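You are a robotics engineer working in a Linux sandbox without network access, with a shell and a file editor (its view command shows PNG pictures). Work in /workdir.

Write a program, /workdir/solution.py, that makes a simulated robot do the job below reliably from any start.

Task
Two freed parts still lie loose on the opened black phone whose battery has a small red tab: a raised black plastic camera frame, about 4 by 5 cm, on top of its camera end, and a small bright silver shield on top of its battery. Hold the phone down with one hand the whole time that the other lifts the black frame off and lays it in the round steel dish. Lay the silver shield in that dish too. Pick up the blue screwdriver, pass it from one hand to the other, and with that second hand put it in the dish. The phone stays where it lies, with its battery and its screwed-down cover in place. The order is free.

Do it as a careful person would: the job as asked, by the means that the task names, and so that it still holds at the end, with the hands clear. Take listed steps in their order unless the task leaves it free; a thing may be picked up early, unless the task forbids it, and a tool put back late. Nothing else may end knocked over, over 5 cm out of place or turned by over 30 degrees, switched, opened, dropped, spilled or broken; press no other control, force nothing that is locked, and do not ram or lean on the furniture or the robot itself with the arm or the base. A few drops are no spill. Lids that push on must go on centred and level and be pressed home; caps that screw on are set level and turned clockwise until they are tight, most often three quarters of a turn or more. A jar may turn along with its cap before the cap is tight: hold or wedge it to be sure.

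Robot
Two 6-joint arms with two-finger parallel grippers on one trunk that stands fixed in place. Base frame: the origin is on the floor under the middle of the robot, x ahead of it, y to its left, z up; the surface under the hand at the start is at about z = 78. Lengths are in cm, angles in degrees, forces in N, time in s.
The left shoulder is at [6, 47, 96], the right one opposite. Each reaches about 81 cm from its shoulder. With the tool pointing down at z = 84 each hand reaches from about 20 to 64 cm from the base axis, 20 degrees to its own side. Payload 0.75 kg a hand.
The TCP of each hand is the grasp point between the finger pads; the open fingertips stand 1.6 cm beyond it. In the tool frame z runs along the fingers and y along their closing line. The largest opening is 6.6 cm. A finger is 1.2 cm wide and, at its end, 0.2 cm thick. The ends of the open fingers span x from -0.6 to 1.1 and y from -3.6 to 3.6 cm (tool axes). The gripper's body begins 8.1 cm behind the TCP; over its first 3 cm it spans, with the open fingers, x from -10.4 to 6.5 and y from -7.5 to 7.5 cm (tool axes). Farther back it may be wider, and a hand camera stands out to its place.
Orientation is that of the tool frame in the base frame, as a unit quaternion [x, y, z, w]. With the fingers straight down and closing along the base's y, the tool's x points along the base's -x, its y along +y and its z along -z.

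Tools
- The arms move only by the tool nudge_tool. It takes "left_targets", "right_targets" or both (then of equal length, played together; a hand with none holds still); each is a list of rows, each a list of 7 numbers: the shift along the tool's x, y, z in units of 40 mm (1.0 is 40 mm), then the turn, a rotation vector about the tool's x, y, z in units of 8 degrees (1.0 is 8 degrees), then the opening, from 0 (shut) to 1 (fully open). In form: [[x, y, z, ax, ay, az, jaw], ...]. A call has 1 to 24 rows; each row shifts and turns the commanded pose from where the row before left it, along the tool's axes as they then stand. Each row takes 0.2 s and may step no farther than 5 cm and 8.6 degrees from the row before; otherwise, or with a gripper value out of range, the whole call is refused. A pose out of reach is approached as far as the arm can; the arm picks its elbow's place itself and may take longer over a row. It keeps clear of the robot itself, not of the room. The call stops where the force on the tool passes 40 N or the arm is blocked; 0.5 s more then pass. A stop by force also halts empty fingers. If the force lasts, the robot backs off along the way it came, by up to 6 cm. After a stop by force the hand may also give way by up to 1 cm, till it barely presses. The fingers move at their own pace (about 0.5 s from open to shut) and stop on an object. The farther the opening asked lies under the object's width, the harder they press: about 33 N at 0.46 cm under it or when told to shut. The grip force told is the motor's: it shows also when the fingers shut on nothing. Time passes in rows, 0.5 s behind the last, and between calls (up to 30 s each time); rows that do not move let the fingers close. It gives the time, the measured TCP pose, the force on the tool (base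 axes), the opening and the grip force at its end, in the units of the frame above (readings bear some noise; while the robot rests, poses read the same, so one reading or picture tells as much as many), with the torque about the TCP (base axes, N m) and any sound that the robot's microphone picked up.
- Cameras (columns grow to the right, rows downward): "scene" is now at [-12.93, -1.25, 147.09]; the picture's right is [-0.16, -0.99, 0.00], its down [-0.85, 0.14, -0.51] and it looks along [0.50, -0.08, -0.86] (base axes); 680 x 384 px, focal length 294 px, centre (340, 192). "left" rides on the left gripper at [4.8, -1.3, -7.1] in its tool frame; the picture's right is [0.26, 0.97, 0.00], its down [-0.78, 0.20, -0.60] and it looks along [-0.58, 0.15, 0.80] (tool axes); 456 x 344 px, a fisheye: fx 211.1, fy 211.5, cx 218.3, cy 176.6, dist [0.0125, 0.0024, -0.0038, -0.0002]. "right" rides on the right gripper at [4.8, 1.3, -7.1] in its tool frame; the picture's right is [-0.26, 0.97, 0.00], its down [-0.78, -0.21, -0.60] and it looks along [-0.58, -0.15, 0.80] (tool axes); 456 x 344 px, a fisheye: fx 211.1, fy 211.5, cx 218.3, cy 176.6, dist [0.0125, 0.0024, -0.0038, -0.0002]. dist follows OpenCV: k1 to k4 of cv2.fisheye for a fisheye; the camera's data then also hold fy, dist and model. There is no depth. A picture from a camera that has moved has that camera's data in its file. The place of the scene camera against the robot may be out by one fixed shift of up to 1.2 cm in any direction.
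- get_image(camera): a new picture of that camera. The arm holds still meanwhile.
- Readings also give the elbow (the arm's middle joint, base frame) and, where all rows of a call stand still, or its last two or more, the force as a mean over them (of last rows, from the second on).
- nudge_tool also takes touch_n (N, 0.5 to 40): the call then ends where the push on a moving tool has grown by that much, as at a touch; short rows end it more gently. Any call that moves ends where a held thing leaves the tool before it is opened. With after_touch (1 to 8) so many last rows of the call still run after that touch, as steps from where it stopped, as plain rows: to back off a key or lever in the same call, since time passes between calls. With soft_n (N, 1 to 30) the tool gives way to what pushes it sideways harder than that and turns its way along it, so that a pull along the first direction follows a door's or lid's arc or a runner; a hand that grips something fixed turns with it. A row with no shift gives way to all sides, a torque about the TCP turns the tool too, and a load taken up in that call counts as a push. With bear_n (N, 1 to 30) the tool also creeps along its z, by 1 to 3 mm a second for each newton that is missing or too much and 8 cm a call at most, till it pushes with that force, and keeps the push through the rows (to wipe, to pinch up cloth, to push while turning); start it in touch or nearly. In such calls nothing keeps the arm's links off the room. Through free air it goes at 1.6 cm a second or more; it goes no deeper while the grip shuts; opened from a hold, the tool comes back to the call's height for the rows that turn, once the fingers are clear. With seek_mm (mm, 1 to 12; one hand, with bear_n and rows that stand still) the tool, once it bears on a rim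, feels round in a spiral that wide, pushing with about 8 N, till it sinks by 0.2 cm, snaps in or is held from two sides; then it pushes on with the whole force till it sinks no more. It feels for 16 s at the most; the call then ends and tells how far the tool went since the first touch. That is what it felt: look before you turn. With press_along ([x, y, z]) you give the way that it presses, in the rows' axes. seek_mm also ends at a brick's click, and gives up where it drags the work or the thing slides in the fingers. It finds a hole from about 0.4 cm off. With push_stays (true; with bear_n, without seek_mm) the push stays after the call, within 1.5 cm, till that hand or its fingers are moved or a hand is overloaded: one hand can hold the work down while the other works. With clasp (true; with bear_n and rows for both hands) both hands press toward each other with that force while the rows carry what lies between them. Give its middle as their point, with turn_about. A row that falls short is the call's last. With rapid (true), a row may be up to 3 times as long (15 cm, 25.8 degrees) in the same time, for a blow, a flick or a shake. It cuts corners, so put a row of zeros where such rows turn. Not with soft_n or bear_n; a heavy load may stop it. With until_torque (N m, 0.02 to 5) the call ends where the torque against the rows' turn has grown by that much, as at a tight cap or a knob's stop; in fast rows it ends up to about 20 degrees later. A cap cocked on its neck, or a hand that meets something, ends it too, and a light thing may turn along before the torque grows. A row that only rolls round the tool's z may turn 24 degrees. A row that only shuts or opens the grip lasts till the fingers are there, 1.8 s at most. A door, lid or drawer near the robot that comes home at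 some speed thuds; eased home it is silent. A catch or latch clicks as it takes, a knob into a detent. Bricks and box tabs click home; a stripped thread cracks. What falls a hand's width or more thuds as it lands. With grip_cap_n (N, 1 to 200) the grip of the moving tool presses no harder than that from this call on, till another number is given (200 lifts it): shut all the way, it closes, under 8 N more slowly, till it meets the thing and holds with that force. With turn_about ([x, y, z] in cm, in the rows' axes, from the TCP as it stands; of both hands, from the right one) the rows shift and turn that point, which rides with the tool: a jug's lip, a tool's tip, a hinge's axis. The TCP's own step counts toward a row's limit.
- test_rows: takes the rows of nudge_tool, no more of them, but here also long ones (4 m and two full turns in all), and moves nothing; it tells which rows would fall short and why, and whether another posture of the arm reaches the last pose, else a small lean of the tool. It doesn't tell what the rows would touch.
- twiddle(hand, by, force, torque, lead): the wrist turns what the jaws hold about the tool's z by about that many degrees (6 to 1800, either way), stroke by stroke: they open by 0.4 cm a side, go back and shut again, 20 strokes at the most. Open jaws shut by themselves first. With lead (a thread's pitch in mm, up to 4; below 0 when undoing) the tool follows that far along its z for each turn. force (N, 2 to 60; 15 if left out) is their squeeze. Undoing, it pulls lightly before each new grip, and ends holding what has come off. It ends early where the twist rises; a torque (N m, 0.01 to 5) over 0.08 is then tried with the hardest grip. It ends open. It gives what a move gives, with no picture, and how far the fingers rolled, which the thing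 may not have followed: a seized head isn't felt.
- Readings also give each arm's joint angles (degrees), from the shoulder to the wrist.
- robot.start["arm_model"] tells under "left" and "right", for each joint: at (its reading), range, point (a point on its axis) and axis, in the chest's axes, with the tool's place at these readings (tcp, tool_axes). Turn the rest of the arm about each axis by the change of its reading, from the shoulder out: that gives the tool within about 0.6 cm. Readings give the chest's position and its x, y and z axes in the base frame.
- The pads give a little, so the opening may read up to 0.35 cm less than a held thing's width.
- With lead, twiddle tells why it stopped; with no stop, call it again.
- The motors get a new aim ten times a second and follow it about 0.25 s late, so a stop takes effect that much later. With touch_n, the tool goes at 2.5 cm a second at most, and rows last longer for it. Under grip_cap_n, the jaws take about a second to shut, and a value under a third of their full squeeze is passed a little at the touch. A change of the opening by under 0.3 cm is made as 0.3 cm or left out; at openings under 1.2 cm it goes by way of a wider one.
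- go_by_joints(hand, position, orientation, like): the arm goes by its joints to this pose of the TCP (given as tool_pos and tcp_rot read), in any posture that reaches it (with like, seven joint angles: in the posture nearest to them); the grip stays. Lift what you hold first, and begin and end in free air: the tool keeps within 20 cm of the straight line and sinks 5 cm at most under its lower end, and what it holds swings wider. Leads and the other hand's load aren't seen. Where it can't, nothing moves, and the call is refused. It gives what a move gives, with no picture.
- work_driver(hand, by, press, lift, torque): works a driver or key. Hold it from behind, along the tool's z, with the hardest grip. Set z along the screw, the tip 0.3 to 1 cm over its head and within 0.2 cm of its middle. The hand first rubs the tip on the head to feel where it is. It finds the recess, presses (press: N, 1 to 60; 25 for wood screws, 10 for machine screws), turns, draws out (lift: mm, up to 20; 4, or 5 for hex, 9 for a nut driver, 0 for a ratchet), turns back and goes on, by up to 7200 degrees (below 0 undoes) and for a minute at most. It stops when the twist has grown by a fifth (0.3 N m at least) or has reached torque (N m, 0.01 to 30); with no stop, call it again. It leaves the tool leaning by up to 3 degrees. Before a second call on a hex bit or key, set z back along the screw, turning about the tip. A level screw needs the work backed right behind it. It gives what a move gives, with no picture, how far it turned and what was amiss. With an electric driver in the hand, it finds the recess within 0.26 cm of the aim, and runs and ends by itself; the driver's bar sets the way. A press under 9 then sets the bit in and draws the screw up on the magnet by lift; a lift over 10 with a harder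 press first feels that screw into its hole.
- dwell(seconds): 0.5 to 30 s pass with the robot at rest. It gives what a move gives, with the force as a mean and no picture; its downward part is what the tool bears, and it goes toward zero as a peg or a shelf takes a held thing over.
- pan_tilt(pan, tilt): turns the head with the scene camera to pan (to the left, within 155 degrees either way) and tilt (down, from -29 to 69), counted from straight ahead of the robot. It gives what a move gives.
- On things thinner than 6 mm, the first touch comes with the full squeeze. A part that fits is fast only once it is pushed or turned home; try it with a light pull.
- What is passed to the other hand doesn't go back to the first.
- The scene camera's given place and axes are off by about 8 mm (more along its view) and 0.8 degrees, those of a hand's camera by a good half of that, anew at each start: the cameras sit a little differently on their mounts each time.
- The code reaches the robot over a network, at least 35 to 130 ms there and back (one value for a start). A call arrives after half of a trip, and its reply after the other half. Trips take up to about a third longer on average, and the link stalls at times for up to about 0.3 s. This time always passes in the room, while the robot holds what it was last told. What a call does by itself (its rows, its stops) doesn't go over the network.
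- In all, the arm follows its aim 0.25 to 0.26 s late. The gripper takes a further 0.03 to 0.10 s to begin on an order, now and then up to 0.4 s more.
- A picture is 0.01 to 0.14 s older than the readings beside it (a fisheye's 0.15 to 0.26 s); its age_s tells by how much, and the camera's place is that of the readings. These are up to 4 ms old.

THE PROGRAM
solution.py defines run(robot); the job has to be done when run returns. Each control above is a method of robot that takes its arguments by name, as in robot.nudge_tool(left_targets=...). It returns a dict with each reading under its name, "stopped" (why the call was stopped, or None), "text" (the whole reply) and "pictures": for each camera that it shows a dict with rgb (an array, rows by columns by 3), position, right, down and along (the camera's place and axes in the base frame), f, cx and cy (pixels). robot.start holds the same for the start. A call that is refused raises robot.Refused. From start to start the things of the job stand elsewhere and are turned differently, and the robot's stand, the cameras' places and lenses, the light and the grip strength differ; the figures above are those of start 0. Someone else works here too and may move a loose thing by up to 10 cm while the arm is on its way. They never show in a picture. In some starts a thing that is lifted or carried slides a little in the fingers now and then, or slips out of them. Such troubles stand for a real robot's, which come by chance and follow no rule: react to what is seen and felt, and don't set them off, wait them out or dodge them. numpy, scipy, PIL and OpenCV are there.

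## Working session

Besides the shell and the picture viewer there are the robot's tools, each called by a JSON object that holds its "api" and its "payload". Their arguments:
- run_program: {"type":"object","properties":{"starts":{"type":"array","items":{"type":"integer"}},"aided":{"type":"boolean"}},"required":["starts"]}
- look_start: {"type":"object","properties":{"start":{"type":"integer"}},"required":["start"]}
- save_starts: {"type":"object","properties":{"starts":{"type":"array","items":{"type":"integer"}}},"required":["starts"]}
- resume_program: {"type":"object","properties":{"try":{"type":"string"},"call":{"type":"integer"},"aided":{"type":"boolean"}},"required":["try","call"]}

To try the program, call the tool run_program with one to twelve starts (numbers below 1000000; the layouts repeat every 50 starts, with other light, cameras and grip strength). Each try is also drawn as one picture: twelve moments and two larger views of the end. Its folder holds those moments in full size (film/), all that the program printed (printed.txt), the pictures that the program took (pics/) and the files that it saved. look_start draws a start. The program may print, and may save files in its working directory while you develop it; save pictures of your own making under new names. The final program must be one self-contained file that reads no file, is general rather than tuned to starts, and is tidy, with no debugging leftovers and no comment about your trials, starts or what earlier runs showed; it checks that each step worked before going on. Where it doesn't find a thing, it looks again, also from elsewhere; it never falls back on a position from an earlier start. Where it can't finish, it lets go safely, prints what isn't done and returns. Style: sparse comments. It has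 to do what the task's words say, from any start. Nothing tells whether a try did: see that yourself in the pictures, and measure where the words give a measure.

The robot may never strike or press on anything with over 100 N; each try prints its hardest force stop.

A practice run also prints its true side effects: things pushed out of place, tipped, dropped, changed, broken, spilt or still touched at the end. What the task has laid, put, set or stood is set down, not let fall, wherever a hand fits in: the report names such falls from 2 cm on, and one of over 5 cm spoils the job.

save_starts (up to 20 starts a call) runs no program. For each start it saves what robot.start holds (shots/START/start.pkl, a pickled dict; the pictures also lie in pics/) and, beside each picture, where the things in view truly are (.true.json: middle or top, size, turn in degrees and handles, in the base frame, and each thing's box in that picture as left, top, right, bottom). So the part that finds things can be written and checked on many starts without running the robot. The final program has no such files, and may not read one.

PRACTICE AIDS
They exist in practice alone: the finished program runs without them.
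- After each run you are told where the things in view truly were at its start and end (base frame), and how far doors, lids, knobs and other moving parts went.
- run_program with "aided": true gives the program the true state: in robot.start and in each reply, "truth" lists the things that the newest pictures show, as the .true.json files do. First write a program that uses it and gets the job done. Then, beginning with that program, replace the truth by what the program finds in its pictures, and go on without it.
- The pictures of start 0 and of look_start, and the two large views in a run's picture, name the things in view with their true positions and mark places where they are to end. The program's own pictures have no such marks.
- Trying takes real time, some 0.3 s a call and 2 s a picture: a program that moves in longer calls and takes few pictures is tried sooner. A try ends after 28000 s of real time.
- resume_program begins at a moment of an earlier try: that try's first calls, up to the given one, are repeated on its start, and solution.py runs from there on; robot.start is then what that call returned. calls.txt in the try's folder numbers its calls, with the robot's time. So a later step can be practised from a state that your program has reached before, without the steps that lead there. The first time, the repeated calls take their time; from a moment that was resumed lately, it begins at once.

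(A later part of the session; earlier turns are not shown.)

```bash
cd /workdir && ls && ls src dev runs && cat build.sh && cat src/00_base.py src/10_fingers.py
```

```text
__pycache__
build.sh
dev
mont.py
pics
runs
shots
solution.py
src
start0
tab.py
v
dev:
V.pkl
a1.py
a10.py
a2.py
a3.py
a4.py
a5.py
a6.py
a7.py
a8.py
a9.py
b1.py
b2.py
b3.py
c1.py
c2.py
c3.py
c4.py
c5.py
c6.py
cam.py
debug.py
e1.py
e2.py
e3.py
e4.py
e5.py
e6.py
e7.py
e8.py
fing.py
fix.py
kin.py
lib0.py
load.py
mounts.pkl
plot.py
reg.py
show.py
tmpl.npy
zoom.py

runs:
003_start0
004_start0
005_start2
005_start4
005_start9
006_start0
007_start3
008_start0
009_start0
010_start0
011_start0
011_start3
011_start4
011_start5
011_start7
011_start9
012_start9
013_start5
014_start3
015_start9
016_start9
017_start0
017_start3
017_start5
017_start8
017_start9
018_start0
018_start5
018_start7
018_start9
019_start9

src:
00_base.py
10_fingers.py
20_phone.py
22_dish.py
30_arm.py
40_job.py
#!/bin/bash
# build.sh [experiment.py] : debug build;  build.sh final : without debugging lines
cd /workdir
if [ "$1" = final ]; then cat src/*.py | grep -v '# DEBUG$' > solution.py
else cat src/*.py $1 dev/debug.py > solution.py; fi
python3 -m py_compile solution.py
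"""Clear the loose parts off the opened phone and hand the screwdriver over into the dish.

Lengths are in cm and angles in degrees. Poses are 4 x 4 matrices; the pose of a hand is
that of the middle of its fingertip edge, with the tool's axes.
"""
import functools
import itertools

import cv2
import numpy as np
from scipy.ndimage import map_coordinates
from scipy.optimize import least_squares
from scipy.spatial import KDTree
from scipy.spatial.transform import Rotation

TABLE = 78.0
UP = np.array([0.0, 0.0, 1.0])
MAX_OPENING = 6.6
TIP = np.array([0.27, 0.0, 1.6])
TIP_HALF_WIDTH = 0.48
LENS_ANGLE = 1.08


class Trouble(Exception):
    """A step did not work out."""


# ---------------------------------------------------------------- geometry

def turn(axes, *angles):
    return Rotation.from_euler(axes, angles if len(axes) > 1 else angles[0], degrees=True).as_matrix()


def pose(place=(0, 0, 0), axes=np.eye(3)):
    matrix = np.eye(4)
    matrix[:3, :3], matrix[:3, 3] = axes, place
    return matrix


def small_move(x):
    return pose(x[:3], Rotation.from_rotvec(x[3:], degrees=True).as_matrix())


def apply(matrix, points):
    return np.asarray(points, float) @ matrix[:3, :3].T + matrix[:3, 3]


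def shifted(matrix, offset):
    return pose(offset) @ matrix


def raised(matrix, height):
    return shifted(matrix, UP * height)


def twist(a, b):
    """Rotation vector from the axes of pose a to those of b, in a's axes."""
    return Rotation.from_matrix(a[:3, :3].T @ b[:3, :3]).as_rotvec(degrees=True)


def gap(a, b):
    return np.linalg.norm(a[:3, 3] - b[:3, 3]), np.linalg.norm(twist(a, b))


def heading(vector):
    return np.degrees(np.arctan2(vector[1], vector[0]))


def unit(vector):
    return vector / np.linalg.norm(vector, axis=-1, keepdims=True)


def hand_axes(yaw=0.0, pitch=0.0, roll=0.0):
    """Fingers down, the camera behind; pitch swings the fingertips ahead, roll to the left."""
    return turn('ZXY', yaw, roll, 180 - pitch)


# ---------------------------------------------------------------- cameras

class View:
    """A picture with the pose of its camera (x right, y down, z ahead)."""

    def __init__(self, picture, camera=None):
        self.picture = picture
        self.rgb = np.asarray(picture['rgb'], np.float32) / 255
        self.focal = np.array([picture['f'], picture.get('fy', picture['f'])])
        self.centre = np.array([picture['cx'], picture['cy']])
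        self.fisheye = picture['dist'] if picture.get('model') == 'fisheye' else None
        if camera is None:
            axes = np.array([picture['right'], picture['down'], picture['along']]).T
            camera = pose(picture['position'], Rotation.from_matrix(axes).as_matrix())
        self.camera = camera
        rows, columns = np.indices(self.rgb.shape[:2])
        off_centre = np.hypot(columns - self.centre[0], rows - self.centre[1]) / self.focal[0]
        self.free = (off_centre < (np.inf if self.fisheye is None else LENS_ANGLE)).astype(np.float32)

    def stretch(self, angle):
        return np.polyval([*self.fisheye[::-1], 1], angle ** 2)

    def project(self, points, camera=None):
        q = apply(np.linalg.inv(self.camera if camera is None else camera), points)
        if self.fisheye is None:
            return q[..., :2] / np.maximum(q[..., 2:], 1e-3) * self.focal + self.centre
        radius = np.hypot(q[..., 0], q[..., 1]) + 1e-9
        angle = np.minimum(np.arctan2(radius, q[..., 2]), 1.5)
        return q[..., :2] * (angle * self.stretch(angle) / radius)[..., None] * self.focal + self.centre

    def rays(self, pixels):
        m = (np.asarray(pixels, float) - self.centre) / self.focal
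        radius = np.linalg.norm(m, axis=-1, keepdims=True) + 1e-9
        angle = np.arctan(radius) if self.fisheye is None else radius
        if self.fisheye is not None:
            for _ in range(5):
                angle = radius / self.stretch(angle)
        return np.concatenate([m * np.sin(angle) / radius, np.cos(angle)], -1) @ self.camera[:3, :3].T

    def on_level(self, pixels, z):
        rays, eye = self.rays(pixels), self.camera[:3, 3]
        return eye + rays * (z - eye[2]) / np.minimum(rays[..., 2:], -1e-3)

    def sample(self, points, camera=None):
        """Colours at a grid of points, and whether each is in free view."""
        u, v = np.moveaxis(self.project(points, camera).astype(np.float32), -1, 0)
        return cv2.remap(self.rgb, u, v, cv2.INTER_LINEAR), cv2.remap(self.free, u, v, cv2.INTER_LINEAR)


def plane_grid(half_x, half_y, cell):
    x, y = np.meshgrid(np.arange(-half_x, half_x + 1e-6, cell), np.arange(-half_y, half_y + 1e-6, cell))
    return np.stack([x, y, np.zeros_like(x)], -1)


def blur(image, sigma):
    return cv2.GaussianBlur(image.astype(np.float32), (0, 0), sigma)


def contrast(rgb, first, second):
    return (rgb[..., first] - rgb[..., second]) / (rgb[..., first] + rgb[..., second] + 0.1)


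def correlate(image, seen, template):
    """Normalised correlation over the seen pixels only."""
    def total(a, b):
        return cv2.matchTemplate(a.astype(np.float32), b.astype(np.float32), cv2.TM_CCORR)

    ones = np.ones_like(template)
    count = total(seen, ones) + 1e-3
    mean_i, mean_t = total(image * seen, ones) / count, total(seen, template) / count
    spread_i = total(image ** 2 * seen, ones) / count - mean_i ** 2
    spread_t = total(seen, template ** 2) / count - mean_t ** 2
    score = (total(image * seen, template) / count - mean_i * mean_t) / np.sqrt(np.maximum(spread_i * spread_t, 1e-6))
    return score * np.minimum(1, count / (0.4 * template.size))


def find_edges(image, pixels, normals, reach):
    """The steepest rise in brightness along each normal, and its height."""
    steps = np.arange(-reach - 1, reach + 1.01, 0.25)
    line = pixels[:, None] + normals[:, None] * steps[:, None]
    values = map_coordinates(image, [line[..., 1], line[..., 0]], order=1, mode='nearest')
    rise = values[:, 8:] - values[:, :-8]
    best = np.clip(rise.argmax(1), 1, rise.shape[1] - 2)
    before, peak, after = (rise[np.arange(len(rise)), best + k] for k in (-1, 0, 1))
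    fraction = np.clip(0.5 * (before - after) / np.minimum(before - 2 * peak + after, -1e-9), -1, 1)
    return pixels + normals * (steps[best + 4] + 0.25 * fraction)[:, None], peak


def fit_outline(image, free, outline, leeway, reaches, least_rise):
    """Fit the parameters of outline(x) to edges. Also gives the share of points that agree."""
    x = np.zeros(len(leeway))
    for reach in reaches:
        edges, rise = find_edges(image, *outline(x), reach)
        seen = map_coordinates(free, edges[:, ::-1].T, order=0) > 0.5
        clear = seen & (rise > least_rise)

        def misfit(x):
            pixels, normals = outline(x)
            return np.r_[((edges - pixels) * normals).sum(1) * clear, x / leeway]

        fit = least_squares(misfit, x, loss='cauchy', f_scale=max(reach / 10, 0.4), x_scale=leeway)
        x = fit.x
    return x, np.mean(clear & (np.abs(fit.fun[:len(clear)]) < 1.0))


# ---------------------------------------------------------------- the hand

# One finger, shut, in the tool's frame: its outline at the tip, and two convex parts.
FINGER_EDGES = [((1.48, 1.79, -2.0), (0.75, 0.24, 1.6), 14),
                ((0.75, 0.0, 1.6), (-0.2, 0.0, 1.62), 4),
                ((-0.2, 0.0, 1.62), (-2.27, 0.57, -4.0), 14)]
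FINGER_PARTS = [[(0.75, 0, 1.6), (-0.2, 0, 1.6), (0.75, 0.25, 1.6), (-0.2, 0.25, 1.6),
                 (1.9, 0.4, -3.9), (1.9, 2.6, -3.9), (-2.8, 0.7, -5.3), (-2.8, 2.0, -5.3)],
                [(1.9, 0.4, -3.7), (1.9, 2.6, -3.7), (2.7, 0.4, -4.4), (2.7, 2.6, -4.4),
                 (2.7, 0.4, -5.5), (2.7, 2.6, -5.5), (2.0, 0.6, -7.5), (2.0, 2.6, -7.5),
                 (-2.8, 0.7, -5.3), (-2.8, 0.7, -7.5)]]
# Rail, bracket, camera and motor, as spans along the tool's x, y and z.
HAND_BOXES = [((-2.4, 2.4), (-7.5, 7.5), (-11.1, -8.1)), ((-10.6, -2.5), (-2.2, 2.2), (-14, -9.5)),
              ((3.3, 6.5), (-2.9, 2.9), (-10, -7)), ((-3, 3), (-3, 3), (-22, -11))]


def filled(corners, count):
    """Points on all lines between the corners of a convex body."""
    corners = np.asarray(corners, float)
    a, b = np.triu_indices(len(corners), 1)
    share = np.linspace(0, 1, count)[:, None, None]
    return (corners[a] * share + corners[b] * (1 - share)).reshape(-1, 3)


def box(*spans):
    return np.array(list(itertools.product(*spans)), float)


def finger_points(points, opening, side):
    return (np.asarray(points, float) + [0, opening / 2, 0]) * [1, side, 1] - TIP


def hand_parts(opening):
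    return [*(finger_points(part, opening, side) for side in (1, -1) for part in FINGER_PARTS),
            *(box(*spans) - TIP for spans in HAND_BOXES)]


@functools.cache
def hand_points(opening):
    return np.unique(np.concatenate([filled(part, 14) for part in hand_parts(opening)]).round(1), axis=0)


def hide(view, corners, margin=3):
    """Take a convex body out of the free part of a view."""
    points = filled(corners, 6)
    points = points[apply(np.linalg.inv(view.camera), points)[:, 2] > 0.3]
    if len(points):
        outline = cv2.convexHull(view.project(points).astype(np.int32))
        cv2.fillConvexPoly(view.free, outline, 0)
        cv2.polylines(view.free, [outline], True, 0, 2 * margin + 1)


def finger_outline(view, mount, opening):
    pixels, normals = [], []
    for side, (start, end, count) in itertools.product((1, -1), FINGER_EDGES):
        share = np.linspace(0, 1, count + 2)[1:-1, None]
        a, b = (view.project(finger_points(start + s * np.subtract(end, start), opening, side), mount)
                for s in (share, share + 0.01))
        pixels.append(a)
        normals.append(unit(b - a) @ [[0, side], [-side, 0]])
    return np.concatenate(pixels), np.concatenate(normals)


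def fit_mount(view, mount, opening):
    """The camera's true pose on the hand, from the outline of the open fingers, and the fit's quality."""
    red = blur(view.rgb[..., 0], 0.7)
    fits = []
    for start in itertools.product((0, -0.6, 0.6), repeat=2):
        guess = shifted(mount, (*start, 0))

        def moved(x):
            return pose(guess[:3, 3] + x[:3], small_move(x)[:3, :3] @ guess[:3, :3])

        x, quality = fit_outline(red, view.free, lambda x: finger_outline(view, moved(x), opening),
                                 np.array([1, 1, 1, 0.4, 0.4, 0.4]), (22, 10, 4), 0.06)
        fits.append((quality * (gap(moved(x), mount)[0] < 1.8), moved(x)))
        if fits[-1][0] > 0.9:
            break
    return max(fits, key=lambda fit: fit[0])[::-1]
```

```bash
cd /workdir && cat src/20_phone.py src/22_dish.py src/30_arm.py
```

```text
# ---------------------------------------------------------------- the phone

# The phone's frame lies in the middle of its top face, with x toward the camera end.
PHONE_TOP = TABLE + 0.7
PHONE_SHAPE = (0, 0, 7.33, 3.59, 0.9)
FRAME_SEAT = (4.93, -0.52)
FRAME_SHAPE = (0, 0, 2.85, 2.0, 0.8)
SHIELD_SEAT = (-1.44, -0.02)
SHIELD_SHAPE = (0, 0, 1.81, 0.9, 0)
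# Brightness, then middle, half sizes and corner radius, in the order of painting.
PHONE_PATCHES = [
    (0.80, *PHONE_SHAPE), (0.29, 0, 0, 7.15, 3.36, 0.75), (0.45, -7.3, -0.03, 0.2, 0.44, 0),
    (0.16, -0.92, 0, 3.92, 3.33, 0), (0.29, -0.92, 0, 3.72, 3.05, 0.2),
    (0.88, -6.03, 0.55, 0.44, 0.26, 0), (0.58, -5.28, -1.3, 0.22, 0.57, 0),
    (0.55, -3.92, 2.1, 0.39, 0.38, 0), (0.36, -1.05, 0.05, 1.12, 2.5, 0),
    (0.55, -1.26, 2.72, 0.43, 0.38, 0), (0.48, 0.7, 1.48, 0.19, 1.08, 0),
    (0.45, 1.87, 1.33, 0.2, 1.23, 0), (0.78, 1.5, -1.91, 0.4, 0.21, 0),
    (0.75, 6.43, 1.8, 0.56, 0.53, 0.2), (0.18, 6.48, 1.78, 0.27, 0.27, 0.27),
    (0.80, 4.1, -2.5, 0.85, 0.25, 0.2), (0.60, 3.87, 1.93, 0.1, 0.1, 0.1),
    *[(0.82, x, y, 0.16, 0.16, 0.16) for x, y in ((3.63, 3.08), (5.22, 3.08), (3.6, -3.1), (6.55, -3.1))],
    *[(value, -2.85, y, r, r, r) for y in (2.12, 1.07, -1.02, -2.08) for value, r in ((0.55, 0.37), (0.33, 0.28))]]
PHONE_TRACK = [(-6.5, 3.25), (-6.5, 1.35), (-6.95, 1.03), (-6.95, -0.02),
               (-6.27, -0.57), (-6.27, -1.8), (-6.82, -1.92), (-6.82, -3.25)]


def outside(points, x, y, half_x, half_y, radius):
    """Signed distance from a rounded rectangle."""
    a, b = np.abs(points[..., 0] - x) - half_x + radius, np.abs(points[..., 1] - y) - half_y + radius
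    return np.hypot(np.maximum(a, 0), np.maximum(b, 0)) + np.minimum(np.maximum(a, b), 0) - radius


def draw_phone(points, cell, loose_parts=False):
    image = np.full(points.shape[:2], 0.52)
    patches = PHONE_PATCHES
    if loose_parts:
        patches = patches + [(0.26, *FRAME_SEAT, *FRAME_SHAPE[2:]), (0.85, *SHIELD_SEAT, *SHIELD_SHAPE[2:])]
    for value, *shape in patches:
        image += (value - image) * np.clip(0.5 - outside(points, *shape) / cell, 0, 1)
    track = np.full(image.shape, np.inf)
    for a, b in zip(np.array(PHONE_TRACK), np.array(PHONE_TRACK[1:])):
        along = np.clip((points[..., :2] - a) @ (b - a) / ((b - a) @ (b - a)), 0, 1)
        track = np.minimum(track, np.linalg.norm(points[..., :2] - a - along[..., None] * (b - a), axis=-1))
    return (image + 0.025 / cell * np.clip(1 - track / cell, 0, 1)).astype(np.float32)


def search_phone(view, guess, reach, yaws):
    """The phone's rough pose near a guess, and the quality of the match."""
    cell = 0.25
    template = blur(draw_phone(plane_grid(8, 4.5, cell), cell, True), 1)
    best = (guess, -1)
    for yaw in yaws:
        frame = guess @ pose(axes=turn('z', yaw))
        colour, seen = view.sample(apply(frame, plane_grid(8 + reach, 4.5 + reach, cell)))
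        score = correlate(blur(colour.mean(2), 0.8), seen, template)
        _, value, _, (i, j) = cv2.minMaxLoc(score)
        if value > best[1]:
            best = (frame @ pose((i * cell - reach, j * cell - reach, 0)), value)
    return best


def align_phone(view, phone):
    """The camera's pose against the phone, fitted to its fixed markings, and the fit's quality."""
    camera = np.linalg.inv(phone) @ view.camera
    quality = 0
    for cell, sigma, hold in ((0.1, 0.4, 10), (0.1, 0.2, 1), (0.05, 0.09, 0.1)):
        points = plane_grid(7.8, 4.1, cell)
        model = draw_phone(points, cell)
        fixed = ((outside(points, *PHONE_SHAPE) < max(0.1, sigma))
                 & (outside(points, *FRAME_SEAT, *FRAME_SHAPE[2:]) > 0.3)
                 & (outside(points, *SHIELD_SEAT, *SHIELD_SHAPE[2:]) > 0.25))
        for _ in range(15):
            colour, seen = view.sample(points, camera)
            seen = seen * fixed
            near, wide = (blur(seen, s / cell) + 1e-4 for s in (sigma, 4 * sigma + 0.2))
            use = (seen > 0.5) & (near > 0.6)
            if use.sum() * cell ** 2 < 12:
                return camera, 0
            a, b = (blur(image * seen, sigma / cell) / near - blur(image * seen, (4 * sigma + 0.2) / cell) / wide
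                    for image in (colour.mean(2), model))
            quality = np.corrcoef(a[use], b[use])[0, 1]
            a *= b[use].std() / (a[use].std() * max(quality, 0.5) + 1e-6)
            gy, gx = (g[use] for g in np.gradient((a + b) / 2, cell))
            ray = points[use] - camera[:3, 3]
            slope = np.stack([gx, gy, -(gx * ray[:, 0] + gy * ray[:, 1]) / ray[:, 2]], 1)
            jacobian = np.hstack([slope, np.cross(points[use], slope)])
            error = (a - b)[use]
            weighted = jacobian.T / (1 + error ** 2 / (4 * np.mean(error ** 2)))
            normal = weighted @ jacobian
            damping = hold * 0.01 * np.trace(normal[:2, :2]) * np.diag([0, 0, 0.005, 1, 1, 0.1])
            step = np.linalg.lstsq(normal + damping, weighted @ error, rcond=None)[0]
            camera = pose(step[:3], Rotation.from_rotvec(step[3:]).as_matrix()) @ camera
            if np.abs(step[:3]).max() < 0.003 and np.abs(step[3:]).max() < 4e-4:
                break
    return camera, quality


# ---------------------------------------------------------------- the dish

RIM_RADIUS, RIM_LEVEL = 7.2, TABLE + 4.3
FLOOR_RADIUS, FLOOR_LEVEL = 5.7, TABLE + 0.2


def steel(rgb):
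    """1 where the colour is a light grey, 0 on wood and on dark things."""
    return np.clip((contrast(rgb, 2, 0) + 0.2) / 0.14, 0, 1) * np.clip((rgb[..., 2] - 0.15) / 0.15, 0, 1)


def search_dish(view, guess, reach):
    """The middle of the dish's rim near a guess, and the quality of the match."""
    cell = 0.25
    middle = np.array([*guess[:2], RIM_LEVEL])
    template = blur(np.linalg.norm(plane_grid(9, 9, cell), axis=-1) < RIM_RADIUS, 1.5)
    colour, seen = view.sample(middle + plane_grid(9 + reach, 9 + reach, cell))
    _, value, _, (i, j) = cv2.minMaxLoc(correlate(blur(steel(colour), 1), seen, template))
    return middle + (i * cell - reach, j * cell - reach, 0), value


def align_dish(view, dish):
    """The camera's pose, moved so that the rim fits the picture, and the fit's quality."""
    def moved(x):
        return pose(dish) @ small_move([*x, 0]) @ pose(-dish) @ view.camera

    def outline(x):
        angles = np.linspace(0, 2 * np.pi, 90, endpoint=False)
        a, b = (view.project(dish + RIM_RADIUS * np.stack([np.cos(t), np.sin(t), 0 * t], 1), moved(x))
                for t in (angles, angles + 0.01))
        return a, unit(b - a) @ [[0, -1], [1, 0]]

    image = blur(steel(view.rgb), 1)
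    x, quality = fit_outline(image, view.free, outline, np.array([3, 3, 1, 1, 1]), (14, 7, 4), 0.15)
    return moved(x), quality


def dish_clearance(points, dish):
    wall = np.array([RIM_RADIUS - FLOOR_RADIUS, RIM_LEVEL - FLOOR_LEVEL])
    section = np.stack([np.linalg.norm(points[:, :2] - dish[:2], axis=1) - FLOOR_RADIUS, points[:, 2] - FLOOR_LEVEL], 1)
    along = np.clip(section @ wall / (wall @ wall), 0, 1)
    return np.linalg.norm(section - along[:, None] * wall, axis=1).min()


# ---------------------------------------------------------------- the arms

class Arm:
    """One arm. Its readings are off, so it keeps a correction that the hand camera updates."""

    def __init__(self, robot, name):
        self.robot, self.name = robot, name
        self.side = 1 if name == 'left' else -1
        model = robot.start['arm_model'][name]
        shoulder, elbow, wrist, tcp = np.array([*(model['point'][i] for i in (1, 3, 5)), model['tcp']])
        self.shoulder = shoulder + robot.start['chest position']
        self.upper, self.fore = np.linalg.norm(elbow - shoulder), np.linalg.norm(wrist - elbow)
        self.wrist = -TIP - UP * np.linalg.norm(tcp - wrist)
        self.slip, self.lean, self.spin = np.zeros(3), np.eye(3), np.eye(3)
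        # Each joint stays behind its command by a sag and, along its way, by a friction term.
        self.lag = np.array([[0, 0.15], [-0.4, 0.9], [0.12, 0.42], [0, 0.2], [0, 0.3], [0, 0.2]])
        self.doubt = np.tile(np.diag([0.1, 0.1]), (6, 1, 1))
        self.note(robot.start)
        self.command = self.reading
        self.jaw = MAX_OPENING
        self.load = None
        view = View(robot.start['pictures'][name])
        self.given_mount = np.linalg.inv(self.reading) @ view.camera
        self.mount, self.mount_quality = fit_mount(view, self.given_mount, self.opening)

    def note(self, reply):
        axes = Rotation.from_quat(reply[self.name + '_tcp_rot']).as_matrix()
        self.reading = pose(reply[self.name + '_tool_pos'], axes) @ pose(TIP)
        self.opening = reply[self.name + '_grip_width']
        self.squeeze = reply[self.name + '_grasp_force']  # DEBUG
        self.force = np.array(reply.get(self.name + '_mean force', reply[self.name + '_wrist_force']))  # DEBUG

    @property
    def pose(self):
        return pose(self.reading[:3, 3] + self.slip, self.lean @ self.reading[:3, :3] @ self.spin)

    @property
    def place(self):
        return self.pose[:3, 3]

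    def as_read(self, target):
        return pose(target[:3, 3] - self.slip, self.lean.T @ target[:3, :3] @ self.spin.T)

    def correct(self, true_pose):
        self.slip = true_pose[:3, 3] - self.reading[:3, 3]
        self.lean = Rotation.from_rotvec(np.cross(self.reading[:3, 2], true_pose[:3, 2])).as_matrix()
        self.spin = (self.lean @ self.reading[:3, :3]).T @ true_pose[:3, :3]

    def joints(self, hand):
        """Waist, upper arm from upright, elbow, and the wrist's roll, bend and roll."""
        x, y, z = apply(hand, self.wrist) - self.shoulder
        out = np.hypot(x, y)
        span = min(np.hypot(out, z), self.upper + self.fore - 1e-6)
        a, b = self.upper, self.fore
        at_shoulder, at_elbow = np.degrees(np.arccos([(a * a + span * span - b * b) / (2 * a * span),
                                                      (span * span - a * a - b * b) / (2 * a * b)]))
        waist, lean = heading((x, y)), heading((z, out)) - at_shoulder
        m = turn('ZY', waist, lean + at_elbow - 90).T @ hand[:3, :3] @ turn('y', -90)
        return np.array([waist, lean, at_elbow, heading((-m[2, 0], m[1, 0])),
                         np.degrees(np.arccos(np.clip(m[0, 0], -1, 1))), heading((m[0, 2], m[0, 1]))])

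    def hand_at(self, joints):
        waist, lean, elbow = joints[:3]
        forearm = turn('ZY', waist, lean + elbow - 90)
        axes = forearm @ turn('XYX', *joints[3:]) @ turn('y', 90)
        wrist = self.shoulder + self.upper * turn('ZY', waist, lean)[:, 2] + self.fore * forearm[:, 0]
        return pose(wrist - axes @ self.wrist, axes)

    def strain(self, target):
        """0 where the arm holds the pose at ease, 1 and more at its limits."""
        _, lean, elbow, roll, bend, spin = self.joints(self.as_read(target))
        return max(0, (lean - 66) / 12, (56 - elbow) / 32, (elbow - 140) / 20, (abs(roll) - 70) / 60,
                   (35 - bend) / 23, (bend - 105) / 15, (abs(spin) - 145) / 22)

    def ranked(self, options):
        """The poses of the (cost, pose) options that the arm can hold, cheapest and easiest first."""
        rated = [(cost, self.strain(hand), hand) for cost, hand in options]
        return sorted(((cost + 4 * strain ** 2, hand) for cost, strain, hand in rated if strain < 1),
                      key=lambda option: option[0])

    def drawn_in(self, hand):
        out = apply(hand, self.wrist) - self.shoulder
        return shifted(hand, -unit(out) * max(0, np.linalg.norm(out) - (self.upper + self.fore - 1)))

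    def path(self, start, end, step):
        """Straight for the fingertips, while the hand turns as its joints would turn it."""
        first, last = self.joints(start), self.joints(end)
        length, angle = gap(start, end)
        count = int(np.ceil(max(length / step, angle / 6, np.abs(last - first).max() / 6, 1)))
        return [self.drawn_in(pose(start[:3, 3] + (end[:3, 3] - start[:3, 3]) * share,
                                   self.hand_at(first + (last - first) * share)[:3, :3]))
                for share in np.arange(1, count + 1) / count]

    def commands(self, path):
        """Poses to command so that the joints, for all their friction, follow the path."""
        anchor = self.joints(self.reading)
        lead = self.joints(self.command) - anchor
        way = np.zeros(6)
        result = []
        for point in path:
            joints = self.joints(point)
            moving = np.abs(joints - anchor) > 0.06
            way[moving] = np.sign(joints - anchor)[moving]
            lead[moving] = (self.lag[:, 0] + way * self.lag[:, 1])[moving]
            anchor[moving] = joints[moving]
            result.append(self.hand_at(joints + lead))
        return result, way

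    def learn_lag(self, before, way):
        after = self.joints(self.reading)
        lag = np.clip(self.joints(self.command) - after, -3, 3)
        for j in np.flatnonzero((after - before) * way > 0.15):
            row = np.array([1, way[j]])
            self.doubt[j] += np.diag([0.01, 0.002])
            gain = self.doubt[j] @ row / (row @ self.doubt[j] @ row + 0.008)
            self.lag[j] += gain * (lag[j] - row @ self.lag[j])
            self.doubt[j] -= np.outer(gain, row @ self.doubt[j])

    def play(self, commands, rest=0, **options):
        """Run the commanded poses. Returns False if the arm did not get through them."""
        poses = [self.command]
        for goal in commands:
            start = poses[-1]
            length, angle = gap(start, goal)
            count = int(np.ceil(max(length / 4.4, angle / 8.2, 1)))
            poses += [pose(start[:3, 3] + (goal[:3, 3] - start[:3, 3]) * k / count,
                           start[:3, :3] @ Rotation.from_rotvec(twist(start, goal) * k / count, True).as_matrix())
                      for k in range(1, count + 1)]
        poses += poses[-1:] * rest
        for first in range(0, len(poses) - 1, 24):
            part = poses[first:first + 25]
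            tools = [p @ pose(-TIP) for p in part]
            rows = [[*(np.linalg.inv(a) @ b)[:3, 3] / 4, *twist(a, b) / 8, self.jaw / MAX_OPENING]
                    for a, b in zip(tools, tools[1:])]
            reply = self.robot.nudge_tool(**{self.name + '_targets': np.round(rows, 5).tolist()}, **options)
            self.note(reply)
            self.command = part[-1]
            if reply['stopped'] or 'as far as the arm can' in reply['text']:
                say('STOPPED', self.name, reply['stopped'])  # DEBUG
                self.command = self.reading
                self.doubt[:, 0, 0] += 0.5
                return False
        return True

    def move(self, *targets, step=2.5, free=True):
        """Through the targets, to the last one. In free air it learns the joints' lag."""
        path = [self.reading]
        for target in targets:
            path += self.path(path[-1], self.drawn_in(self.as_read(target)), step)
        before = self.joints(self.reading)
        commands, way = self.commands(path[1:])
        done = self.play(commands, rest=2)
        if done and free:
            self.learn_lag(before, way)
        say('move', self.name, 'to', targets[-1][:3, 3], 'off', self.place - targets[-1][:3, 3], round(gap(self.pose, targets[-1])[1], 1), 'F', self.force, 'w', self.opening, 'strain', round(self.strain(targets[-1]), 2))  # DEBUG
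        return done

    def settle(self, target, within=0.15):
        for _ in range(3):
            length, angle = gap(self.pose, target)
            if length < within and angle < 6 * within:
                return
            self.move(target, step=1.0)

    def set_jaw(self, opening, rest=2, **options):
        self.jaw = float(np.clip(opening, 0, MAX_OPENING))
        self.play([], 1 + rest, **options)
        say('jaw', self.name, opening, self.opening, self.squeeze)  # DEBUG

    def look(self):
        self.note(self.robot.dwell(seconds=0.5))
        view = View(self.robot.get_image(camera=self.name)['pictures'][self.name], self.pose @ self.mount)
        for part in hand_parts(self.opening)[:4]:
            hide(view, apply(self.pose, part))
        if self.load is not None:
            hide(view, apply(self.pose, self.load), 6)
        keep(self.name, view, self)  # DEBUG
        return view
```

```bash
cd /workdir && cat src/40_job.py dev/debug.py dev/e6.py dev/e8.py dev/load.py dev/show.py dev/zoom.py
```

```text
# ---------------------------------------------------------------- the job

TRAVEL_LEVEL = TABLE + 8.5
BENCH = pose((42, 0, PHONE_TOP))
BASE_PLATE = (18.2, 83.5)


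class Part:
    """A flat part that is pinched across its width."""

    def __init__(self, name, seat, shape, thickness, opening, grip):
        self.name, self.seat, self.width = name, pose((*seat, 0)), 2 * shape[3]
        self.corners = box((-shape[2], shape[2]), (-shape[3], shape[3]), (0, thickness))
        self.opening, self.grip = opening, grip


FRAME = Part('black frame', FRAME_SEAT, FRAME_SHAPE, 0.4, 5.2, 4)
SHIELD = Part('silver shield', SHIELD_SEAT, SHIELD_SHAPE, 0.1, 3.0, 2.5)


def tips_on(spot, axes):
    """The hand whose fingertip edge rests on a spot with its lower corner."""
    return pose(spot + UP * TIP_HALF_WIDTH * abs(axes[2, 0]), axes)


class Job:
    def __init__(self, robot):
        self.robot = robot
        self.left, self.right = self.arms = Arm(robot, 'left'), Arm(robot, 'right')
        self.phone = self.dish = self.holder = None
        self.laid = []

    def other(self, arm):
        return self.right if arm is self.left else self.left

    # ------------------------------------------------------------ getting about

    def travel(self, arm, target):
        here = arm.pose
        level = max(TRAVEL_LEVEL, min(here[2, 3], target[2, 3]))
        over = [raised(end, level - end[2, 3]) for end in (here, target) if end[2, 3] < level - 0.5]
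        arm.move(*(over if gap(here, target)[0] > 5 else []), target)

    def park(self, arm):
        self.travel(arm, pose((28, 30 * arm.side, 100), hand_axes()))

    def clearance(self, hand, opening):
        """Distance of a hand from the dish and the robot's base plate."""
        points = apply(hand, hand_points(opening))
        return min(dish_clearance(points, self.dish), np.maximum(*(points[:, ::2] - BASE_PLATE).T).min())

    # ------------------------------------------------------------ looking

    def look(self, arm):
        view = arm.look()
        other = self.other(arm)
        for part in hand_parts(other.opening):
            hide(view, apply(other.pose, part), 5)
        return view

    def overview(self, pan=0, tilt=50):
        self.robot.pan_tilt(pan=pan, tilt=tilt)
        view = View(self.robot.get_image(camera='scene')['pictures']['scene'])
        keep('scene', view)  # DEBUG
        return view

    def survey(self):
        view = self.overview()
        phone, quality = search_phone(view, BENCH, 24, range(-180, 180, 6))
        self.phone, quality = search_phone(view, phone, 1, range(-5, 6))
        self.dish, dish_quality = search_dish(view, BENCH[:3, 3], 30)
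        say('survey', self.phone[:3, 3], heading(self.phone[:3, 0]), quality, self.dish, dish_quality)  # DEBUG

    def fix_on_phone(self, arm):
        view = self.look(arm)
        for reach, yaws in ((4, range(-12, 13, 4)), (12, range(-40, 41, 5))):
            camera, quality = align_phone(view, search_phone(view, self.phone, reach, yaws)[0])
            say('phone quality', round(quality, 2))  # DEBUG
            if quality > 0.85:
                break
        else:
            raise Trouble('the phone is not in view')
        hand = camera @ np.linalg.inv(arm.mount)
        old = arm.pose  # DEBUG
        if self.holder is None:
            self.phone = shifted(self.phone, (arm.place - apply(self.phone, hand[:3, 3])) * [1, 1, 0])
        arm.correct(self.phone @ hand)
        say('fix', arm.name, 'shift', arm.place - old[:3, 3], twist(old, arm.pose), 'at', hand[:3, 3], 'tilt', np.degrees(arm.pose[2, :2]), 'phone', self.phone[:2, 3])  # DEBUG
        view.camera = self.phone @ camera
        return view

    def fix_on_dish(self, arm):
        view = self.look(arm)
        dish, match = search_dish(view, self.dish, 14)
        camera, quality = align_dish(view, dish)
        say('dish quality', round(match, 2), round(quality, 2))  # DEBUG
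        if quality < 0.3:
            raise Trouble('the dish is not in view')
        hand = camera @ np.linalg.inv(arm.mount)
        offset = (arm.place - hand[:3, 3]) * [1, 1, 0]
        old = arm.pose  # DEBUG
        self.dish = dish + offset
        arm.correct(shifted(hand, offset))
        say('fix', arm.name, 'shift', arm.place - old[:3, 3], twist(old, arm.pose), 'dish', self.dish)  # DEBUG
        view.camera = arm.pose @ arm.mount
        return view

    # ------------------------------------------------------------ the loose parts

    def hold_phone(self, holder, picker_poses):
        """Press shut fingers on the phone's far end from the frame, leaning out of the picker's way."""
        taken = KDTree(np.concatenate([apply(hand, hand_points(FRAME.opening)) for hand in picker_poses]))
        spot = apply(self.phone, (-6.3, 1.9 * holder.side, 0))
        options = []
        for angles in itertools.product(range(-75, 76, 15), range(0, 41, 5), range(-40, 41, 10)):
            hand = tips_on(spot, self.phone[:3, :3] @ hand_axes(*angles))
            if holder.strain(hand) < 0.8 and hand[2, 2] < -0.7:
                apart = taken.query(apply(hand, hand_points(0)[::4]), distance_upper_bound=5)[0].min()
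                room = min(apart, 2 * self.clearance(hand, 0), 5)
                if room > 1.8:
                    options.append((hand[2, 2] - room, hand))
        if not options:
            raise Trouble('no room to hold the phone')
        room, hand = holder.ranked(options)[0]
        say('room', room, self.clearance(hand, 0))  # DEBUG
        hold = np.linalg.inv(self.phone) @ hand
        say('hold', holder.name, hold[:3, 2], hold[:3, 0], holder.joints(hand))  # DEBUG
        self.travel(holder, raised(self.phone @ hold, 6))
        self.fix_on_phone(holder)
        holder.move(raised(self.phone @ hold, 2))
        self.fix_on_phone(holder)
        holder.set_jaw(0, grip_cap_n=15)
        holder.settle(raised(self.phone @ hold, 1.5))
        holder.move(raised(self.phone @ hold, -0.8), step=0.3, free=False)
        self.holder = holder

    def pinch(self, arm, part, pitch):
        grasp = part.seat @ tips_on(np.zeros(3), hand_axes(0, pitch))
        self.travel(arm, raised(self.phone @ grasp, 6))
        self.fix_on_phone(arm)
        arm.jaw = part.opening
        arm.move(raised(self.phone @ grasp, 2.5))
        self.fix_on_phone(arm)
        arm.settle(raised(self.phone @ grasp, 1.3))
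        self.fix_on_phone(arm)
        arm.settle(raised(self.phone @ grasp, 1.1))
        arm.move(raised(self.phone @ grasp, -0.25), step=0.25, free=False)
        self.look(arm)  # DEBUG
        arm.set_jaw(0, rest=6, grip_cap_n=part.grip)
        arm.load = apply(np.linalg.inv(grasp) @ part.seat, part.corners)
        arm.move(raised(self.phone @ grasp, 2), step=0.5, free=False)
        self.look(arm)  # DEBUG

    def laying_poses(self, arm, load, opening):
        """(cost, pose) for setting the load down on the dish's floor, best first."""
        body = np.concatenate([load, finger_points([(0.75, 0, 1.6), (-0.2, 0, 1.6)], 0, 1)])
        outward = heading(self.dish - arm.shoulder)
        options = []
        for yaw, pitch in itertools.product(outward + np.arange(-30, 31, 10), range(0, 51, 5)):
            axes = hand_axes(yaw, pitch)
            points = body @ axes.T
            middle = points[:-2].mean(0)
            fall = middle[2] - points[:, 2].min()
            for spot in plane_grid(3, 3, 0.75).reshape(-1, 3):
                spread = np.linalg.norm((points - middle + spot)[:, :2], axis=1).max()
                if spread < FLOOR_RADIUS + 0.2:
                    crowd = sum(max(0, 4 - np.linalg.norm(spot - other)) for other in self.laid)
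                    place = (*(self.dish + spot - middle)[:2], FLOOR_LEVEL - points[:, 2].min())
                    options.append((fall + 0.2 * crowd + 0.1 * spread, pose(place, axes)))
        return ((cost, hand) for cost, hand in arm.ranked(options) if self.clearance(hand, opening) > 0.6)

    def lay_in_dish(self, arm, opening):
        cost, hand = next(self.laying_poses(arm, arm.load, opening))
        self.travel(arm, shifted(raised(hand, 8), -3 * unit((hand[:3, 3] - arm.shoulder) * [1, 1, 0])))
        self.fix_on_dish(arm)
        cost, hand = next(self.laying_poses(arm, arm.load, opening))
        say('lay', cost, hand[:3, 3] - self.dish, hand[:3, 2], arm.joints(hand), self.clearance(hand, opening))  # DEBUG
        hand = shifted(hand, -self.dish * [1, 1, 0])
        for height in (6.5, 2.5):
            arm.move(shifted(raised(hand, height), self.dish * [1, 1, 0]), step=1.2)
            self.fix_on_dish(arm)
        hand = shifted(hand, self.dish * [1, 1, 0])
        arm.move(raised(hand, 1.5), step=0.6)
        arm.move(raised(hand, -0.1), step=0.3, free=False)
        self.look(arm)  # DEBUG
        self.laid.append((apply(hand, arm.load).mean(0) - self.dish) * [1, 1, 0])
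        arm.set_jaw(opening)
        arm.load = None
        self.look(arm)  # DEBUG
        arm.move(raised(hand, 1.5), raised(hand, 7), step=0.8, free=False)
        self.fix_on_dish(arm)


import pickle
np.set_printoptions(precision=2, suppress=True, linewidth=250)
LOGF = []
KEPT = []
def say(*a):
    LOGF.append(' '.join(str(x) for x in a))
def keep(tag, view, arm=None):
    KEPT.append(dict(tag=tag, picture=view.picture, camera=view.camera, line=len(LOGF), **({} if arm is None else dict(reading=arm.reading, pose=arm.pose, mount=arm.mount, opening=arm.opening))))
    say('pic', len(KEPT) - 1, tag)
class Spy:
    def __init__(s, robot): s.r = robot; s.n = 0; s.truth = {}; s.up(robot.start)
    def up(s, r):
        for t in r.get('truth') or []: s.truth[t['name']] = t
    def __getattr__(s, k):
        f = getattr(s.r, k)
        if k in ('start', 'Refused'): return f
        def g(**a):
            r = f(**a); s.n += 1; s.up(r); s.last = r
            ex = [l for l in r['text'].split('\n') if not l.startswith(('left_', 'right_', 'time', 'chest', 'head pan', 'taken', 'left joints', 'right joints', 'truth'))]
            if ex: say('   [call %d]' % s.n, k, ' / '.join(ex)[:300])
            return r
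        return g
_run = run
def run(robot):
    global SPY
    SPY = Spy(robot)
    global say
    def say(*a): LOGF.append('%3d ' % SPY.n + ' '.join(str(x) for x in a))
    try:
        _run(SPY)
    finally:
        open('log.txt', 'w').write('\n'.join(LOGF) + '\n')
        pickle.dump(KEPT, open('kept.pkl', 'wb'))
def run(robot):
    job = Job(robot)
    L, R = job.arms
    for a in job.arms: job.park(a)
    job.survey()
    picker = min(job.arms, key=lambda a: np.linalg.norm(job.dish - a.shoulder))
    holder = job.other(picker)
    def pitch_for(part):
        return next(p for p in (0, 5, 10, 15, 20, 25) if picker.strain(raised(job.phone @ part.seat @ tips_on(np.zeros(3), hand_axes(0, p)), 3)) < 0.85)
    pitch = pitch_for(FRAME); print('pitch', pitch, picker.name)
    grasp = job.phone @ FRAME.seat @ tips_on(np.zeros(3), hand_axes(0, pitch))
    job.hold_phone(holder, [raised(grasp, h) for h in (0, 3, 6)])
    job.pinch(picker, FRAME, pitch)
    job.lay_in_dish(picker, 4.6)
    job.look(holder); say(holder.place, holder.force)
    holder.move(raised(holder.pose, 4), step=.5, free=False); job.holder = None
    job.park(holder)
    picker.set_jaw(6.6)
    pitch = pitch_for(SHIELD); print('pitch', pitch)
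    job.pinch(picker, SHIELD, pitch)
    job.lay_in_dish(picker, 2.6)
    job.park(picker)
    print([l for l in LOGF if 'STOPPED' in l])
def run(robot):
    job = Job(robot)
    L, R = job.arms
    for a in job.arms: job.park(a)
    job.survey()
    t = robot.truth['blue screwdriver']
    yaw = (t['yaw'] - 90 + 90) % 180 - 90
    c = np.array(t['centre'])
    job.travel(R, pose(c + UP * 5, hand_axes(yaw)))
    for h in (5, 2):
        R.move(pose(c + UP * h, hand_axes(yaw)))
        v = job.look(R)
        m = (contrast(v.rgb, 2, 1) > 0.1) & (v.free > 0)
        P = v.on_level(np.argwhere(m)[:, ::-1], 78.5); P = P[np.linalg.norm(P - c, axis=1) < 7]
        c = P.mean(0); d = np.linalg.svd(P - c, full_matrices=False)[2][0]
        yaw += (heading(d) - yaw + 90) % 180 - 90
        R.jaw = 3
    R.settle(pose(c + UP * 1.5, hand_axes(yaw))); job.look(R)
    R.move(pose(c - UP * 0.9, hand_axes(yaw)), step=.3, free=False); job.look(R)
    R.set_jaw(0, rest=6, grip_cap_n=20); job.look(R)
    def rel():
        v = job.look(R); m = (contrast(v.rgb, 2, 1) > 0.15) & (v.free > 0); m[230:] = 0
        t = robot.truth['blue screwdriver']
        print(SPY.n, R.place, R.opening, np.argwhere(m).mean(0), m.sum(), apply(np.linalg.inv(R.pose), t['centre']), t['tilt'])
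    R.move(pose(c + UP * 2, hand_axes(yaw)), step=.5); rel()
    R.move(pose(c + UP * 8, hand_axes(yaw))); rel()
    for p in ((30, -15), (42, -12), (30, -2), (42, -20), (30, -15), (42, -12), (30, -2)):
        ok = R.move(pose((*p, 86.5), hand_axes(yaw))); rel()
        if not ok: break
import glob,pickle,sys
def code(upto='99'):
    return ''.join(open(f).read() for f in sorted(glob.glob('/workdir/src/*.py')) if f.split('/')[-1][:2]<=upto)
exec(code(),globals())
np.set_printoptions(precision=2, suppress=True, linewidth=200)
sys.path.append('/workdir'); from mont import mont
def rd(r,h): return pose(r[h+'_tool_pos'],Rotation.from_quat(r[h+'_tcp_rot']).as_matrix())@pose(TIP)
def shot(s): return pickle.load(open(f'/workdir/shots/{s}/start.pkl','rb'))
def truth(s):
    import json; T={}
    for c in ('scene','left','right'):
        for t in json.load(open(f'/workdir/shots/{s}/pics/000_{c}.true.json'))['things']: T[t['name']]=t
    return T
def u8(a): return (np.clip(a,0,1)*255).astype(np.uint8)[...,::-1].copy() if a.ndim==3 else cv2.cvtColor((np.clip(a,0,1)*255).astype(np.uint8),cv2.COLOR_GRAY2BGR)
import sys,pickle,cv2,numpy as np
sys.path.append('/workdir'); from mont import mont
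run=sys.argv[1];K=pickle.load(open(f'/workdir/runs/{run}/kept.pkl','rb'));cols=int(sys.argv[2]);sc=float(sys.argv[3])
ims=[]
for i in (map(int,sys.argv[4:]) if sys.argv[4:] else range(len(K))):
    im=K[i]['picture']['rgb'][...,::-1].copy();cv2.putText(im,f"{i} {K[i]['tag']}",(3,14),0,.5,(0,255,0),1);ims.append(im)
mont(ims,'/workdir/v/a.png',cols,sc)
import sys,pickle,cv2,numpy as np
sys.path.append('/workdir'); from mont import mont
run=sys.argv[1];K=pickle.load(open(f'/workdir/runs/{run}/kept.pkl','rb'));cols=int(sys.argv[2]);sc=float(sys.argv[3]);x0,y0,x1,y1=map(int,sys.argv[4].split(','))
ims=[]
for i in map(int,sys.argv[5:]):
    im=K[i]['picture']['rgb'][y0:y1,x0:x1,::-1].astype(np.float32)/255
    im=(im**0.6*255).astype(np.uint8);im=cv2.resize(im,None,fx=sc,fy=sc,interpolation=cv2.INTER_CUBIC);cv2.putText(im,f"{i}",(3,14),0,.5,(0,255,0),1);ims.append(im)
mont(ims,'/workdir/v/a.png',cols,1)
```

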